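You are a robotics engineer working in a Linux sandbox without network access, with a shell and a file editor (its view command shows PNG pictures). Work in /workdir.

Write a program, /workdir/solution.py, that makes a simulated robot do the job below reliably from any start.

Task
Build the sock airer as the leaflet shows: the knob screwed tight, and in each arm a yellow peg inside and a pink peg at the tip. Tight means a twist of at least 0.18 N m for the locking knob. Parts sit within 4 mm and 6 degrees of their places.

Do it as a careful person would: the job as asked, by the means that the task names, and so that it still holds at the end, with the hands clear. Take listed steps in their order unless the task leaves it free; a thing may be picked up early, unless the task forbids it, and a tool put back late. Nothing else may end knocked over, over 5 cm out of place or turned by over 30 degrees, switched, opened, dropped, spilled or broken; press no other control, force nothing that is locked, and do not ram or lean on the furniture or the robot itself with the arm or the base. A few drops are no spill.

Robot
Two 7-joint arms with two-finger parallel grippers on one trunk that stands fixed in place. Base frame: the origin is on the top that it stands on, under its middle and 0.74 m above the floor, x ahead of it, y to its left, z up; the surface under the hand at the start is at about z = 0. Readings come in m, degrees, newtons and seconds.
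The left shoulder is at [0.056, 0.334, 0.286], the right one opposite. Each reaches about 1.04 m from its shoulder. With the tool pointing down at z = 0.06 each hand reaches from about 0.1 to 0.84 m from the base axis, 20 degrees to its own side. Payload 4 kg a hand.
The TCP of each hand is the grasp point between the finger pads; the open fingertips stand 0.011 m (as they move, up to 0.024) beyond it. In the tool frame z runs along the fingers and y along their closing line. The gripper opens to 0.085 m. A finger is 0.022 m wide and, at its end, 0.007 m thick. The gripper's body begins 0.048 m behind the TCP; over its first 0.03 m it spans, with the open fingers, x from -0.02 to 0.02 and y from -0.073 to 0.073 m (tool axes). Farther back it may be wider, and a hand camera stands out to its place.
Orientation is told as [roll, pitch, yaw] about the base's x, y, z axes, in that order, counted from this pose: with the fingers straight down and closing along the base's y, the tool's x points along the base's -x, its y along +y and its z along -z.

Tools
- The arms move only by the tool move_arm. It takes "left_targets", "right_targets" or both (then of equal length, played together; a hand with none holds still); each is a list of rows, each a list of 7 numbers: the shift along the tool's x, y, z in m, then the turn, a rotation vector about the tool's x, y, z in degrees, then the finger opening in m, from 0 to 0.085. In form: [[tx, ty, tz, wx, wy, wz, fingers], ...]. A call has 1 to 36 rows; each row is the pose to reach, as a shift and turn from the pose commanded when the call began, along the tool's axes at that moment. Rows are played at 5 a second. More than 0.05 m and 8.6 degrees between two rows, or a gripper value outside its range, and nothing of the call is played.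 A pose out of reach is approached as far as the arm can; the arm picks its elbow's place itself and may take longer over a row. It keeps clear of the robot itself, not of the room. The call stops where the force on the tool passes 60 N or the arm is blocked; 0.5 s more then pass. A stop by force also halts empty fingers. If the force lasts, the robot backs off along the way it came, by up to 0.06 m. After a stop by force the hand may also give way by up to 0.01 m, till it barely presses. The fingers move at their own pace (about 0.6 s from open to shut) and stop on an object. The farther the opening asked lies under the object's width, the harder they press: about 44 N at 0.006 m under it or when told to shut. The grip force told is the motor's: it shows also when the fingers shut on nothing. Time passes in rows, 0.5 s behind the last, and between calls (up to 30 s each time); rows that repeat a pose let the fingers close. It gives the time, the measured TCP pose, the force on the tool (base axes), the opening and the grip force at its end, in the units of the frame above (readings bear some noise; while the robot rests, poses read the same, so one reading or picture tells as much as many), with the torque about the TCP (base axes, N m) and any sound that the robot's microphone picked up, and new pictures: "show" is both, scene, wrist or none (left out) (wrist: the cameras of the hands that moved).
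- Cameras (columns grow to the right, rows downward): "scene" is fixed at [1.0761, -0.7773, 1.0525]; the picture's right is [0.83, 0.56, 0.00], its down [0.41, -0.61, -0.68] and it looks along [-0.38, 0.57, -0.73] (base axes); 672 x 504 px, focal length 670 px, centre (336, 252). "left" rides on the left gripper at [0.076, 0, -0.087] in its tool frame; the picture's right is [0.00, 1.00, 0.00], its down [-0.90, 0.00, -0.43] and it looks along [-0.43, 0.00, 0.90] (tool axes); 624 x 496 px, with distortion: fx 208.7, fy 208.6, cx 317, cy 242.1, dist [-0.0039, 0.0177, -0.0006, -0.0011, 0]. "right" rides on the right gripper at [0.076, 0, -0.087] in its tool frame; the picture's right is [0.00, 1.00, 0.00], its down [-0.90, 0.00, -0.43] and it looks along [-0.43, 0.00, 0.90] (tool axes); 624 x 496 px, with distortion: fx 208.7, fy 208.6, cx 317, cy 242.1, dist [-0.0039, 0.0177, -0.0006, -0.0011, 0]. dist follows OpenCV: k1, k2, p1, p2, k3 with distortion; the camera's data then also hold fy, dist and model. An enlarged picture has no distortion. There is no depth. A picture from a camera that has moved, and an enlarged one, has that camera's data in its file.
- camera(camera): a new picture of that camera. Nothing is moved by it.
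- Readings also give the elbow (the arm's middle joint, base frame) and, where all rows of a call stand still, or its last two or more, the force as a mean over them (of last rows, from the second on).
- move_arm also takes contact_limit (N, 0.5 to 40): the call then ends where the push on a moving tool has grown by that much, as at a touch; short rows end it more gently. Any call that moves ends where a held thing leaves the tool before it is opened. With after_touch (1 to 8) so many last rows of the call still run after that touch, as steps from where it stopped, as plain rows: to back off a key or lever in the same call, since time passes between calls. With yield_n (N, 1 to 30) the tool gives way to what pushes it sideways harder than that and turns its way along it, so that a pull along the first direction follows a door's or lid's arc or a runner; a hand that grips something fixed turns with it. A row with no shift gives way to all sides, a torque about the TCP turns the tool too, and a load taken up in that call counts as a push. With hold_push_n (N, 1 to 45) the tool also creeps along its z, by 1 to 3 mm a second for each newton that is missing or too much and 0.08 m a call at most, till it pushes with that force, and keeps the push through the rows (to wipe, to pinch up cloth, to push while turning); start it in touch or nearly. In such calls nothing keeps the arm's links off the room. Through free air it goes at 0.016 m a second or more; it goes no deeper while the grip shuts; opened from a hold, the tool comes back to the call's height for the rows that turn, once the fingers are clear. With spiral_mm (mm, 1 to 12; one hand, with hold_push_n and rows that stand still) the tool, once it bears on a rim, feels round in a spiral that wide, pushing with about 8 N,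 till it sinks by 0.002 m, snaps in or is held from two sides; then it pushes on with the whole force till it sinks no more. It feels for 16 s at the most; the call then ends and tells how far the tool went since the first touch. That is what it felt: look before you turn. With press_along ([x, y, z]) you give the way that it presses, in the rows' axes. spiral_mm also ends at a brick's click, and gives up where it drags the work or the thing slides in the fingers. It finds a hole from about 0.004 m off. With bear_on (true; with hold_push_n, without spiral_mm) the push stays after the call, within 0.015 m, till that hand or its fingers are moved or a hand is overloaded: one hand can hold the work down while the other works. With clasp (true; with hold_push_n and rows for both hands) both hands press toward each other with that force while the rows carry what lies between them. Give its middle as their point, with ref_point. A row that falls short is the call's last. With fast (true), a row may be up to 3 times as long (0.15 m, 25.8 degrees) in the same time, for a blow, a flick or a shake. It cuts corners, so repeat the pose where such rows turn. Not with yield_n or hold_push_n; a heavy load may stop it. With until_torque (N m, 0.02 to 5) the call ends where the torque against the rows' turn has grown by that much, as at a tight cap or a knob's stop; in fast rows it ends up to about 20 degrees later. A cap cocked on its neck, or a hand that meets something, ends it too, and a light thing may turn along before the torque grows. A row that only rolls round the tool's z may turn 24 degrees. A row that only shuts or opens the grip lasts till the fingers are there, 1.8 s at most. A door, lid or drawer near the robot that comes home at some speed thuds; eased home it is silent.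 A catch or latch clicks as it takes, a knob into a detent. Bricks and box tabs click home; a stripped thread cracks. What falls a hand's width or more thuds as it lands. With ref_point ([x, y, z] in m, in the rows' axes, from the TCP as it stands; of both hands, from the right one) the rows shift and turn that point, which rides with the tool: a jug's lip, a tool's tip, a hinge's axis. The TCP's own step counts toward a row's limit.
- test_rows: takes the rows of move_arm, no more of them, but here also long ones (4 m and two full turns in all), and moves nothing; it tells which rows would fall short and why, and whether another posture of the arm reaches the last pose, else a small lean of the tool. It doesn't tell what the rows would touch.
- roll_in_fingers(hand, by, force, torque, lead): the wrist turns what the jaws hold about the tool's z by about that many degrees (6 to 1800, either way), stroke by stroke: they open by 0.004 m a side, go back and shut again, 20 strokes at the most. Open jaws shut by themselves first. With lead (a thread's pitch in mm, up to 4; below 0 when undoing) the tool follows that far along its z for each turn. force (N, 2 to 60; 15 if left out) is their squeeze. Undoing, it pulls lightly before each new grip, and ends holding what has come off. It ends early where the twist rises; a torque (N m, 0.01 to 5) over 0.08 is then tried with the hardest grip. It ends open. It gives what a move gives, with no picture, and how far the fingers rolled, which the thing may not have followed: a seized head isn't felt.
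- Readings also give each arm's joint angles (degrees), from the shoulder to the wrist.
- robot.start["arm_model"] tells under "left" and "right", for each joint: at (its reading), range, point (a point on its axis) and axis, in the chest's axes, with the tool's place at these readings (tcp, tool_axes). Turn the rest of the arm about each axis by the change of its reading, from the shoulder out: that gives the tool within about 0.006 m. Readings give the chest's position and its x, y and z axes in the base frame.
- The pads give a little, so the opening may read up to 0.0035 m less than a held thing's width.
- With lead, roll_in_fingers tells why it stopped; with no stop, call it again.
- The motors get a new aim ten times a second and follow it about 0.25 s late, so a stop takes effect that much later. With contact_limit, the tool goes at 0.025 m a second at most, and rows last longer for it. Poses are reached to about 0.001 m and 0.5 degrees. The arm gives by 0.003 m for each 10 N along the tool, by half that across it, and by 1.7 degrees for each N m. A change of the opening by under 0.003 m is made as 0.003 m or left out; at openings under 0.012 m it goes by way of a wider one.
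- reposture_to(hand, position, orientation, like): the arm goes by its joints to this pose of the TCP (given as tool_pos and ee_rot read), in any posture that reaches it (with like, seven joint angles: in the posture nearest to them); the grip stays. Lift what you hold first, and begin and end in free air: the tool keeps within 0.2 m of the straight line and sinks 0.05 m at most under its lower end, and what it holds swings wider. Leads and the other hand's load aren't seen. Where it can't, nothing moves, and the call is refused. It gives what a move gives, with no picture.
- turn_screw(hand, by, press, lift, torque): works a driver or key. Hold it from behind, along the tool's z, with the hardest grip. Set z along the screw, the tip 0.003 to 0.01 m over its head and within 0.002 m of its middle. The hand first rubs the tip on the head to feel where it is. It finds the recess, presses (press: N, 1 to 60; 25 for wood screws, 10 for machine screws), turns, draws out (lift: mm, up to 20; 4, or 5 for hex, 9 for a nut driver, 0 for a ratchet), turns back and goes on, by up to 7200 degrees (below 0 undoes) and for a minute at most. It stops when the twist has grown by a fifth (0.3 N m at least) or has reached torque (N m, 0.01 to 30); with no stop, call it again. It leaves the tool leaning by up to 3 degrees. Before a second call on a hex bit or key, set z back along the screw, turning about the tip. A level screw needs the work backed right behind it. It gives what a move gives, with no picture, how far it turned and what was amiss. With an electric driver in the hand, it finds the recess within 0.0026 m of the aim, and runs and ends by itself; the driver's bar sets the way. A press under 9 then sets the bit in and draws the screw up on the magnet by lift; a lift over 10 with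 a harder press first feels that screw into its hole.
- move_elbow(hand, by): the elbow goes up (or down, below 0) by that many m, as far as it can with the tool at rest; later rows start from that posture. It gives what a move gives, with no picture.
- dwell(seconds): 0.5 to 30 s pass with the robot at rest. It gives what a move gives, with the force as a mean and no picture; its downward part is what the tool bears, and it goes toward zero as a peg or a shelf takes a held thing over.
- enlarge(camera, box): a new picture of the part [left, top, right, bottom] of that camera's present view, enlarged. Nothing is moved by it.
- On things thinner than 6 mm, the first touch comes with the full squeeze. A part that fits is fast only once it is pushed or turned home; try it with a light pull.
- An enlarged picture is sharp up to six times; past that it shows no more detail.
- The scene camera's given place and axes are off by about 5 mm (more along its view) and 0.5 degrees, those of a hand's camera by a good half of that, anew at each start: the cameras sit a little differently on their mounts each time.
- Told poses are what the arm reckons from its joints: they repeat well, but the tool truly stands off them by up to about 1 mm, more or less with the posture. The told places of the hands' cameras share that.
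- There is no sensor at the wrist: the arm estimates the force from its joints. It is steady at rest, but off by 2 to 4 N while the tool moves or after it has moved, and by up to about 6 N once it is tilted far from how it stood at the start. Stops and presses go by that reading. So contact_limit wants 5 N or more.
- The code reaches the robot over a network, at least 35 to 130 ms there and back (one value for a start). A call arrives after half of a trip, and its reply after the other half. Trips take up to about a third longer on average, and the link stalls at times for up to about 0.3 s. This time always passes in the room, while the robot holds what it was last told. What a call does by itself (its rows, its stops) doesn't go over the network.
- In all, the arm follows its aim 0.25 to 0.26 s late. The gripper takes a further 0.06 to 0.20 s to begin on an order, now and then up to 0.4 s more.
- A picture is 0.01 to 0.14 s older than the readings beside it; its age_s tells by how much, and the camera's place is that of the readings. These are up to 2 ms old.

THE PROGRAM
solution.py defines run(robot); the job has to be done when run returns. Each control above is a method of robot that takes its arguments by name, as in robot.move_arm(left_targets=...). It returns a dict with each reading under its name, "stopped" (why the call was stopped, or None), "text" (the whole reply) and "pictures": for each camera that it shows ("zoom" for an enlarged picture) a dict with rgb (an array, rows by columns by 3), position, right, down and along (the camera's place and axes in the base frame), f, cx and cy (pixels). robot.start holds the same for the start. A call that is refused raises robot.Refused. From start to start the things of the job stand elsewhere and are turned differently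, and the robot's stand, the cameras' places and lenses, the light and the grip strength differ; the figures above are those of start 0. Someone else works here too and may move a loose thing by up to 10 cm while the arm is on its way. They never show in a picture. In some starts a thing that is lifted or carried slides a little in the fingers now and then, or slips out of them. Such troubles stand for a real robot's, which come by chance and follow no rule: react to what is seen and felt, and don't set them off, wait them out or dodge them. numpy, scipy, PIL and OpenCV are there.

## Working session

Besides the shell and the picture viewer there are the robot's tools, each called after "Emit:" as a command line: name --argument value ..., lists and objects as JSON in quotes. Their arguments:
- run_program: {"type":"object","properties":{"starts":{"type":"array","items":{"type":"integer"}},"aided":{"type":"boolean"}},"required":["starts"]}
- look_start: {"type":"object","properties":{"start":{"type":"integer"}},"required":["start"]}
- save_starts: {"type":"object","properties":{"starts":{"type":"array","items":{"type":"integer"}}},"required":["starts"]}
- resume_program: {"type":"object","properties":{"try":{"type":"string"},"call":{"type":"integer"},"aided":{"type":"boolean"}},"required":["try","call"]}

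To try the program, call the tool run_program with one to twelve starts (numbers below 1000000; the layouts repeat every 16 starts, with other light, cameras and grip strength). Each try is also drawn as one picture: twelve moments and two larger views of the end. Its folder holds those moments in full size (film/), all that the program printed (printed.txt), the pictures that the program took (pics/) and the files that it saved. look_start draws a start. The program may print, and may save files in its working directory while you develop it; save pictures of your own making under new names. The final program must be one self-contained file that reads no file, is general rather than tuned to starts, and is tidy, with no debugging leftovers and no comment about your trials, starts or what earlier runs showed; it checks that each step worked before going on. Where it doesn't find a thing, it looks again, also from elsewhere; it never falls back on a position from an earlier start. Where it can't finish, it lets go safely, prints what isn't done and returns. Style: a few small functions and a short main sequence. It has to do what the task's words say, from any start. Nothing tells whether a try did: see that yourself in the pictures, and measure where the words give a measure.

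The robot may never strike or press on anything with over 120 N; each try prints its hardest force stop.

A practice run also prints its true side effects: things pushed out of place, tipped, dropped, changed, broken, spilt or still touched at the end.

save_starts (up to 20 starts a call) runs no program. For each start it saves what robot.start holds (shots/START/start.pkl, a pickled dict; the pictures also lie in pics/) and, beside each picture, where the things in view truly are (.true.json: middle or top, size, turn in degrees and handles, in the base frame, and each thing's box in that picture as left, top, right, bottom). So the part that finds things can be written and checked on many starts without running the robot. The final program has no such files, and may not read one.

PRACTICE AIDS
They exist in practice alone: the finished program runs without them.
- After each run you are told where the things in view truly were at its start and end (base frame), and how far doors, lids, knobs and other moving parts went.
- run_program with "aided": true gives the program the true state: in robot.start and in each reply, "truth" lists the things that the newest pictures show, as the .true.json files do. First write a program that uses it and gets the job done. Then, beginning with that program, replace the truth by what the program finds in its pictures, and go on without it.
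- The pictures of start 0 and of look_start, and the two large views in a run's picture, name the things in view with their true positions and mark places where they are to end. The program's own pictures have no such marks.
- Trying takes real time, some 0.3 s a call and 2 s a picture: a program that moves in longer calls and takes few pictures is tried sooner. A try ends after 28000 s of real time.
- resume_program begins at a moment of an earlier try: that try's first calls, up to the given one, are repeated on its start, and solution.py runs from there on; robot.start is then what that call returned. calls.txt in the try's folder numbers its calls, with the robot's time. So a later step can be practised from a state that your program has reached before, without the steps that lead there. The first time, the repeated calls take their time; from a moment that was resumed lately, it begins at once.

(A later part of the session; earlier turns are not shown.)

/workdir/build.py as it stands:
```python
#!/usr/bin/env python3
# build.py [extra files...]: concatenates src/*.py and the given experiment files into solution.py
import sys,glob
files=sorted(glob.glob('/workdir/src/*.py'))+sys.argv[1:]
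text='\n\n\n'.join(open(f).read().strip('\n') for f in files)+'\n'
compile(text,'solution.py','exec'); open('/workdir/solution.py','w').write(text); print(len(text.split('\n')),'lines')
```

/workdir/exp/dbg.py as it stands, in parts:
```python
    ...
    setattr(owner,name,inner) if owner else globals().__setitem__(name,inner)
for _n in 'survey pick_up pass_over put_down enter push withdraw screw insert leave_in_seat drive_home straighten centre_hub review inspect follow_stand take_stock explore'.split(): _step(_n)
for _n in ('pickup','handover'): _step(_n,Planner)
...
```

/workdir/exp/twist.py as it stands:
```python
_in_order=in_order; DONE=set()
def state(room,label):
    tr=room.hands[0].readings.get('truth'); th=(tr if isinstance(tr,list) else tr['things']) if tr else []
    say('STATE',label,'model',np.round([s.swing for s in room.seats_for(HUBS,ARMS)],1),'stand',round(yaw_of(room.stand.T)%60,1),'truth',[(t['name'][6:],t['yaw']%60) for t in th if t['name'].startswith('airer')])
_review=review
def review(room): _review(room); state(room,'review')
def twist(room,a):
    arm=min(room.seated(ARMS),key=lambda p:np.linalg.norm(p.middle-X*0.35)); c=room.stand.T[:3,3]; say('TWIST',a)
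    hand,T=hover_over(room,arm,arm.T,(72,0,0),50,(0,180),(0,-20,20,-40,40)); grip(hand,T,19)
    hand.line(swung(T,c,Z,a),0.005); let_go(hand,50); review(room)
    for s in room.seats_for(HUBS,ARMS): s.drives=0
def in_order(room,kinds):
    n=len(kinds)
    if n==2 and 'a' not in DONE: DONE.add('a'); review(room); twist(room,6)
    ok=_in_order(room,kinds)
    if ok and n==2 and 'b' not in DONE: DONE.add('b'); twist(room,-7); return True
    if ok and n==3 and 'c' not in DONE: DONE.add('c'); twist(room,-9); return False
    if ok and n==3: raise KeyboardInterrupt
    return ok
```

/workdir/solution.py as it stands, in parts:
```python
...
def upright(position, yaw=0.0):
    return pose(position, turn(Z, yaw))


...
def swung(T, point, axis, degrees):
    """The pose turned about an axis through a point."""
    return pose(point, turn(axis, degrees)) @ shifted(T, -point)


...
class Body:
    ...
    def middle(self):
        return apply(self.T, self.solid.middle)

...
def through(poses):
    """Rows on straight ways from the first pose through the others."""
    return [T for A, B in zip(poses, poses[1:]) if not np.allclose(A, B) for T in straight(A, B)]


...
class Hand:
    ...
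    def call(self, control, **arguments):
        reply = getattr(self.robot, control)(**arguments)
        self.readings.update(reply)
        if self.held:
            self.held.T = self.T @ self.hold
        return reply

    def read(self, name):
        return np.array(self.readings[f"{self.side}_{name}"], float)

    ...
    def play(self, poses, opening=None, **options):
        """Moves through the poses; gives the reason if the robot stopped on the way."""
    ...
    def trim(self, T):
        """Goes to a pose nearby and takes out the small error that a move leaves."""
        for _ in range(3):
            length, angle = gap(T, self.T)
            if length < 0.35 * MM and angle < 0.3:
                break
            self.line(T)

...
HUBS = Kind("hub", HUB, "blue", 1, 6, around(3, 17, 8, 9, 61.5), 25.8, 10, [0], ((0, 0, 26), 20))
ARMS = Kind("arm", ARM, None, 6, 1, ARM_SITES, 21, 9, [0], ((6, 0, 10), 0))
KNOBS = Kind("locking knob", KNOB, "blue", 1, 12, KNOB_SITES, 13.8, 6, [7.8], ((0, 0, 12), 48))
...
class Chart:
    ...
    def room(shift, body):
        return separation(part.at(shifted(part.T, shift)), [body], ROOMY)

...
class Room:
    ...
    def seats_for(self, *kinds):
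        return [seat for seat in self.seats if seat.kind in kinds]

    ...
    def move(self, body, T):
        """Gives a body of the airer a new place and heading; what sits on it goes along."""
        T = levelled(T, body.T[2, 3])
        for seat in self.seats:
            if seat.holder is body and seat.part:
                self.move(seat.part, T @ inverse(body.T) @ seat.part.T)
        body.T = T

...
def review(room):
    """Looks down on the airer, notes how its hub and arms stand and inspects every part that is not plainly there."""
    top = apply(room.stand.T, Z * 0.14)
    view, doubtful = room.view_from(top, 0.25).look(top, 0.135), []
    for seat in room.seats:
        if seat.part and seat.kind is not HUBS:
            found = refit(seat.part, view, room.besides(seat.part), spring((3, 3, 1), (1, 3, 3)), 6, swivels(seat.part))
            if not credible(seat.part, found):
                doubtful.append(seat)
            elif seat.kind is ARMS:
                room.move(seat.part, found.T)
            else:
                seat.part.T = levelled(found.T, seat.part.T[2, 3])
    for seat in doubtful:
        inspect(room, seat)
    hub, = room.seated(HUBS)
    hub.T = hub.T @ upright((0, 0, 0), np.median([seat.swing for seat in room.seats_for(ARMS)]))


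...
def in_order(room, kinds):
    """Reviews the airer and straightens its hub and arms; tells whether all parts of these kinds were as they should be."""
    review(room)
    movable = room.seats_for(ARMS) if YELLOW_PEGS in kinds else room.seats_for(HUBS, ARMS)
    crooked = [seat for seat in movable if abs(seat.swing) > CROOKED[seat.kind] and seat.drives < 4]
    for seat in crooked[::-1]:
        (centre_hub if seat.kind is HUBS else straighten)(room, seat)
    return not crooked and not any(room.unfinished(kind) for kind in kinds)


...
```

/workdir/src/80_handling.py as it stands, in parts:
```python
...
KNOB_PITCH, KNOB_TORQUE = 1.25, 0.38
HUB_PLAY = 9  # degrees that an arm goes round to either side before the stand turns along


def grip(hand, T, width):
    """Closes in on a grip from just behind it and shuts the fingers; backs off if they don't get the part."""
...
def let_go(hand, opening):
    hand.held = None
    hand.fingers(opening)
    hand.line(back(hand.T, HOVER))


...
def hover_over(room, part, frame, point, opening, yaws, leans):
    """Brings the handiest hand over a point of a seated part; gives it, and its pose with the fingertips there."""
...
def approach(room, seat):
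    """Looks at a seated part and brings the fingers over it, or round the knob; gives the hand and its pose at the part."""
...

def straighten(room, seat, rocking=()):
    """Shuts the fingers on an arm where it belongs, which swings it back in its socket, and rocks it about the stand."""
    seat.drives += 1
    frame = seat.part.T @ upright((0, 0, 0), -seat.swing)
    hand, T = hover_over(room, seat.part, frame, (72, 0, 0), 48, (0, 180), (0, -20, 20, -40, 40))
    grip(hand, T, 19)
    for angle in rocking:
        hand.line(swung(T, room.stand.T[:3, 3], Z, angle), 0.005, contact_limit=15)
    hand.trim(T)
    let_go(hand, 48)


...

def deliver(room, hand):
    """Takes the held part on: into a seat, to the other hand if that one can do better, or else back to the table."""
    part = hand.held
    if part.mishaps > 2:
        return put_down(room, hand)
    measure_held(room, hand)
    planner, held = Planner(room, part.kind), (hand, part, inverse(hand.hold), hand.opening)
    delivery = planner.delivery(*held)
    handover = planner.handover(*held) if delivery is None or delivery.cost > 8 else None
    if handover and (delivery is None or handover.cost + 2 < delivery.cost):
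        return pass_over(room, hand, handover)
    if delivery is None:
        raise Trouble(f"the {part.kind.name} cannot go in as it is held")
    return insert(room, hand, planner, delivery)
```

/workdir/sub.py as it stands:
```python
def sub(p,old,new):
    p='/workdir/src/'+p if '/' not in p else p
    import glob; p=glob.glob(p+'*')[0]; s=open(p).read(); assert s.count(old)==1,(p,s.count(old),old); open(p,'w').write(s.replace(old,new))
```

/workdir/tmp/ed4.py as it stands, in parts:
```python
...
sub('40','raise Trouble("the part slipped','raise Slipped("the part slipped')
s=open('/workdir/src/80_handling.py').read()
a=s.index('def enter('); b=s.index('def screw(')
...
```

```bash
cd /workdir && for s in 139 140 141 142; do echo == $s; grep -E "STATE|TWIST|>> (centre_hub|straighten|screw)|!!|roll_in" runs/031_start$s/trace.txt | sed -e "s/('arm', [0-9.]*),* *//g" | cut -c1-200; done
```

```text
== 139
 371.9/ 430 STATE review model [-0.7 -0.1 -0.4 -0.1  0.1  0.4  0.1] stand 36.4 truth [('stand', 36.0), ('hub', 35.0), ]
 371.9/ 430 TWIST 6
 401.1/ 455 STATE review model [ 4.2 -0.2 -0.3  0.1  0.2  0.2 -0.1] stand 36.4 truth [('stand', 36.0), ('hub', 40.0), ]
 403.3/ 457 STATE review model [ 4.2 -0.1 -0.3  0.   0.2  0.3 -0. ] stand 36.4 truth [('stand', 36.0), ('hub', 40.0), ]
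 403.3/ 457 >> centre_hub  hub
 403.3/ 457 >> straighten  arm 
 424.7/ 484 STATE review model [ 0.1 -0.2 -0.4  0.1  0.2  0.3 -0.1] stand 40.6 truth [('stand', 37.0), ('hub', 41.0), ]
 424.7/ 484 TWIST -7
 439.3/ 498 STATE review model [-6.9 -0.2 -0.4  0.1  0.1  0.3 -0.1] stand 40.6 truth [('stand', 37.0), ('hub', 34.0), ]
 472.3/ 532 >> screw left
 537.2/ 615    c359 l roll_in_fingers screw<leave_in_seat p=[518.7 -84.3 177.8] F=[-0.5 -0.8  0.6] op=50.8 [ 26.  55. -45.  54.  36.  82. 169.] 
 596.7/ 681    c360 l roll_in_fingers screw<leave_in_seat p=[519.2 -84.7 174.9] F=[-0.9 -1.1  0.3] op=50.4 [ 26.  54. -42.  55.  34.  80. 160.] 
 663.0/ 774    c361 l roll_in_fingers screw<leave_in_seat p=[519.2 -84.4 173.7] F=[-0.5 -0.7  1. ] op=50.0 [39. 49. -7. 55.  5. 76.  8.] the twist at the wrist rose to the torque asked for
 675.2/ 784 STATE review model [-8.1 -0.1 -0.   0.  -0.   0.1  0. ] stand 40.6 truth [('stand', 36.0), ('hub', 32.0), ]
 675.2/ 784 >> centre_hub  hub
 703.8/ 840    c376 r roll_in_fingers centre_hub<in_order p=[517.8 -84.9 173.9] F=[ 0.8 -1.9  1.7] op=49.2 [ -5.  53. -68.  82.  49.  78. 156.] 
 706.3/ 842 >> straighten  arm 
 743.8/ 884 >> screw left
 771.9/ 945    c403 l roll_in_fingers screw<drive_home p=[519.  -84.7 173.5] F=[-0.5 -1.5  0.4] op=50.0 [ 32.  51. -24.  56.  19.  76.  21.] the twist at the wrist rose to the torque asked for
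 783.0/ 955 STATE review model [-1.3 -0.1 -0.  -0.   0.   0.   0. ] stand 32.5 truth [('stand', 36.0), ('hub', 31.0), ]
 783.0/ 955 TWIST -9
 796.4/ 973 STATE review model [-2.3 -0.  -0.  -6.2  0.   0.1  0.1] stand 32.5 truth [('stand', 35.0), ('hub', 30.0), ]
 798.2/ 975 STATE review model [-2.3 -0.1 -0.1 -6.2  0.1  0.1  0.1] stand 32.5 truth [('stand', 35.0), ('hub', 30.0), ]
 798.2/ 975 >> straighten  arm
 812.6/ 991 STATE review model [-2.3 -0.  -0.  -0.4  0.   0.1  0.1] stand 32.5 truth [('stand', 35.0), ('hub', 30.0), ]
== 140
 417.9/ 485 STATE review model [ 2.7  0.2  0.1 -0.2 -0.1 -0.1  0.4] stand 16.3 truth [('stand', 17.0), ('hub', 19.0), ]
 417.9/ 485 TWIST 6
 445.3/ 506 STATE review model [ 6.   0.1 -0.2 -0.2 -0.1  0.2  0.4] stand 16.3 truth [('stand', 17.0), ('hub', 22.0), ]
 447.0/ 509 STATE review model [ 6.   0.1 -0.2 -0.3 -0.1  0.1  0.4] stand 16.3 truth [('stand', 17.0), ('hub', 22.0), ]
 447.0/ 509 >> centre_hub  hub
 447.0/ 509 >> straighten  arm 
 469.6/ 538 STATE review model [-0.5  0.1 -0.1 -0.1 -0.   0.   0.6] stand 22.3 truth [('stand', 19.0), ('hub', 22.0), ]
 469.6/ 538 TWIST -7
 485.9/ 554 STATE review model [-7.1 -0.2 -0.1 -0.2  0.1  0.2  0.3] stand 22.3 truth [('stand', 19.0), ('hub', 15.0), ]
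 523.3/ 593 >> screw left
 589.9/ 679    c384 l roll_in_fingers screw<leave_in_seat p=[ 504.4 -125.4  175.2] F=[ 1.2 -1.7 -0.4] op=50.8 [ 31.  57. -42.  50.  34.  82. 166.] 
 650.8/ 750    c385 l roll_in_fingers screw<leave_in_seat p=[ 504.5 -124.8  173.2] F=[ 1.2  0.6 -0.5] op=50.8 [ 32.  56. -39.  50.  32.  82. 158.] 
 705.1/ 828    c386 l roll_in_fingers screw<leave_in_seat p=[ 505.  -125.7  171.1] F=[ 0.2 -1.6 -1.1] op=50.8 [ 36.  55. -28.  48.  23.  81. 108.] the twist at the wrist rose to the torque asked for
 717.7/ 839 STATE review model [-7.3  0.1 -0.2  0.2 -0.1 -0.1  0.1] stand 22.3 truth [('stand', 19.0), ('hub', 15.0), ]
 717.7/ 839 >> centre_hub  hub
 746.6/ 890    c401 r roll_in_fingers centre_hub<in_order p=[ 503.7 -125.5  174.4] F=[ 0.5 -1.  -1.4] op=50.8 [-10.  49. -66.  88.  46.  74. 139.] 
 748.5/ 892 >> straighten  arm 
 775.2/ 926 >> screw right
 794.1/ 968    c429 r roll_in_fingers screw<drive_home p=[ 504.5 -124.3  172.7] F=[ 0.2 -1.4  0. ] op=50.4 [ 24.  32.  -1.  90.   1.  59. -62.] the twist at the wrist rose to the torque asked for
 800.4/ 975 STATE review model [-0.3 -0.   0.1  0.   0.  -0.1 -0. ] stand 15.0 truth [('stand', 17.0), ('hub', 15.0), ]
 800.4/ 975 TWIST -9
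 817.3/ 993 STATE review model [-1.8  0.   0.  -0.  -6.1 -0.2  0. ] stand 15.0 truth [('stand', 16.0), ('hub', 13.0), ]
 819.1/ 996 STATE review model [-1.8  0.   0.  -0.  -6.3 -0.2  0. ] stand 15.0 truth [('stand', 16.0), ('hub', 13.0), ]
 819.1/ 996 >> straighten  arm
 837.6/1018 STATE review model [-1.8  0.1  0.  -0.  -0.2 -0.1  0. ] stand 15.0 truth [('stand', 16.0), ('hub', 13.0), ]
== 141
 436.4/ 494 STATE review model [-0.4 -0.2 -0.3 -0.   0.   0.2  0. ] stand 15.0 truth [('stand', 15.0), ('hub', 15.0), ]
 436.4/ 494 TWIST 6
 451.9/ 509 STATE review model [ 4.5 -0.1 -0.3 -0.1  0.1  0.8  0.2] stand 15.0 truth [('stand', 15.0), ('hub', 20.0), ]
 453.6/ 512 STATE review model [ 4.5 -0.  -0.2 -0.   0.   0.8  0.3] stand 15.0 truth [('stand', 15.0), ('hub', 20.0), ]
 453.6/ 512 >> centre_hub  hub
 453.6/ 512 >> straighten  arm 
 474.2/ 538 STATE review model [ 0.6 -0.1 -0.2 -0.   0.   0.8  0.2] stand 19.5 truth [('stand', 16.0), ('hub', 20.0), ]
 474.2/ 538 TWIST -7
 489.2/ 553 STATE review model [-5.7 -0.  -0.1  0.1  0.   0.4 -0.1] stand 19.5 truth [('stand', 16.0), ('hub', 14.0), ]
 550.4/ 620 >> screw left
 616.2/ 706    c393 l roll_in_fingers screw<drive_home p=[408.8 -18.9 176.7] F=[0.4 0.7 0.7] op=49.3 [ 11.  48. -64.  87.  45.  73. 169.] 
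 675.9/ 784    c394 l roll_in_fingers screw<drive_home p=[408.9 -18.3 175.5] F=[ 0.2 -1.1 -0.8] op=49.0 [ 11.  47. -63.  88.  43.  72. 170.] 
 729.4/ 868    c395 l roll_in_fingers screw<drive_home p=[409.3 -18.5 174.6] F=[ 0.4 -0.8 -0.9] op=49.0 [ 25.  36. -31.  88.  19.  62.  62.] the twist at the wrist rose to the torque asked for
 744.2/ 881 STATE review model [-5.9 -0.   0.  -0.2 -0.2  0.2  0. ] stand 19.5 truth [('stand', 15.0), ('hub', 13.0), ]
 744.2/ 881 >> centre_hub  hub
 772.6/ 940    c409 r roll_in_fingers centre_hub<in_order p=[409.6 -18.3 174.8] F=[-2.  -1.7 -1.8] op=50.0 [  3.  51. -73.  92.  50.  76. 115.] 
 775.0/ 942 >> straighten  arm 
 801.9/ 980 >> screw right
 820.5/1033    c437 r roll_in_fingers screw<drive_home p=[408.9 -18.4 173.3] F=[-0.3 -0.4  0.5] op=49.0 [ 35.  30. -10.  94.   6.  57. -80.] the twist at the wrist rose to the torque asked for
 826.9/1040 STATE review model [-0.1  0.2  0.1 -0.  -0.1  0.  -0. ] stand 13.6 truth [('stand', 15.0), ('hub', 13.0), ]
 826.9/1040 TWIST -9
 843.4/1061 STATE review model [-1.2  0.1  0.1 -6.1 -0.1 -0.1  0.1] stand 13.6 truth [('stand', 14.0), ('hub', 12.0), ]
 845.1/1064 STATE review model [-1.2  0.1  0.1 -6.1 -0.1 -0.   0. ] stand 13.6 truth [('stand', 14.0), ('hub', 12.0), ]
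 845.1/1064 >> straighten  arm
 862.0/1084 STATE review model [-1.2  0.1  0.1 -0.2 -0.2 -0.   0. ] stand 13.6 truth [('stand', 14.0), ('hub', 12.0), ]
== 142
 373.3/ 428 STATE review model [ 0.3 -1.  -0.1  0.1  0.2  0.1 -0.1] stand 46.3 truth [('stand', 47.0), ('hub', 47.0), ]
 373.3/ 428 TWIST 6
 399.7/ 452 STATE review model [ 4.9 -1.1 -0.1  0.2  0.1  0.1 -0.3] stand 46.3 truth [('stand', 47.0), ('hub', 51.0), ]
 402.1/ 455 STATE review model [ 4.9 -1.1 -0.1  0.1  0.1  0.2 -0.2] stand 46.3 truth [('stand', 47.0), ('hub', 51.0), ]
 402.1/ 455 >> centre_hub  hub
 402.1/ 455 >> straighten  arm 
 435.5/ 489 STATE review model [-0.9 -1.2 -0.1  0.1  0.1  0.1 -0.2] stand 51.2 truth [('stand', 47.0), ('hub', 50.0), ]
 435.5/ 489 TWIST -7
 465.8/ 514 STATE review model [-8.2 -0.4 -0.1  0.2  0.2  0.1 -0.1] stand 51.2 truth [('stand', 47.0), ('hub', 43.0), ]
 499.9/ 552 >> screw right
 563.2/ 639    c364 r roll_in_fingers screw<leave_in_seat p=[477.   36.9 178.2] F=[-0.3 -1.6 -1.7] op=50.0 [  60.   42.   34.   75.  -22.   70. -174.] 
 622.9/ 714    c365 r roll_in_fingers screw<leave_in_seat p=[476.9  36.8 175.2] F=[-0.4 -1.5 -0.9] op=50.0 [  60.   42.   35.   75.  -24.   70. -173.] 
 690.0/ 814    c366 r roll_in_fingers screw<leave_in_seat p=[477.4  37.  172.3] F=[ 0.1 -0.9 -1. ] op=49.1 [ 44.  40.   4.  74.  -3.  66. -48.] the twist at the wrist rose to the torque asked for
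 701.8/ 825 STATE review model [-8.5 -0.3 -0.1  0.3  0.1 -0.6  0.1] stand 51.2 truth [('stand', 47.0), ('hub', 43.0), ]
 701.8/ 825 >> centre_hub  hub
 737.5/ 885    c382 r roll_in_fingers centre_hub<in_order p=[477.1  36.7 174.8] F=[-0.3 -1.7 -0.7] op=49.1 [ 13.  54. -63.  73.  47.  80. 127.] 
 739.4/ 886 >> straighten  arm 
 775.8/ 929 >> screw left
 794.3/ 975    c412 l roll_in_fingers screw<drive_home p=[478.7  38.  173.3] F=[0.8 1.3 0.5] op=49.1 [  9.  43. -47.  83.  33.  68.  66.] the twist at the wrist rose to the torque asked for
 800.6/ 982 STATE review model [-0.4 -0.3 -0.2 -0.   0.1  0.2  0. ] stand 42.7 truth [('stand', 47.0), ('hub', 42.0), ]
 800.6/ 982 TWIST -9
 814.5/ 999 STATE review model [-2.  -0.1  0.1 -5.9  0.2 -0.2  0.3] stand 42.7 truth [('stand', 46.0), ('hub', 41.0), ]
 816.3/1002 STATE review model [-2.  -0.1  0.1 -6.   0.4 -0.3  0.2] stand 42.7 truth [('stand', 46.0), ('hub', 41.0), ]
 816.3/1002 >> straighten  arm
 832.2/1022 STATE review model [-1.9 -0.1  0.1 -0.2  0.1 -0.4  0.2] stand 42.7 truth [('stand', 46.0), ('hub', 41.0), ]
```

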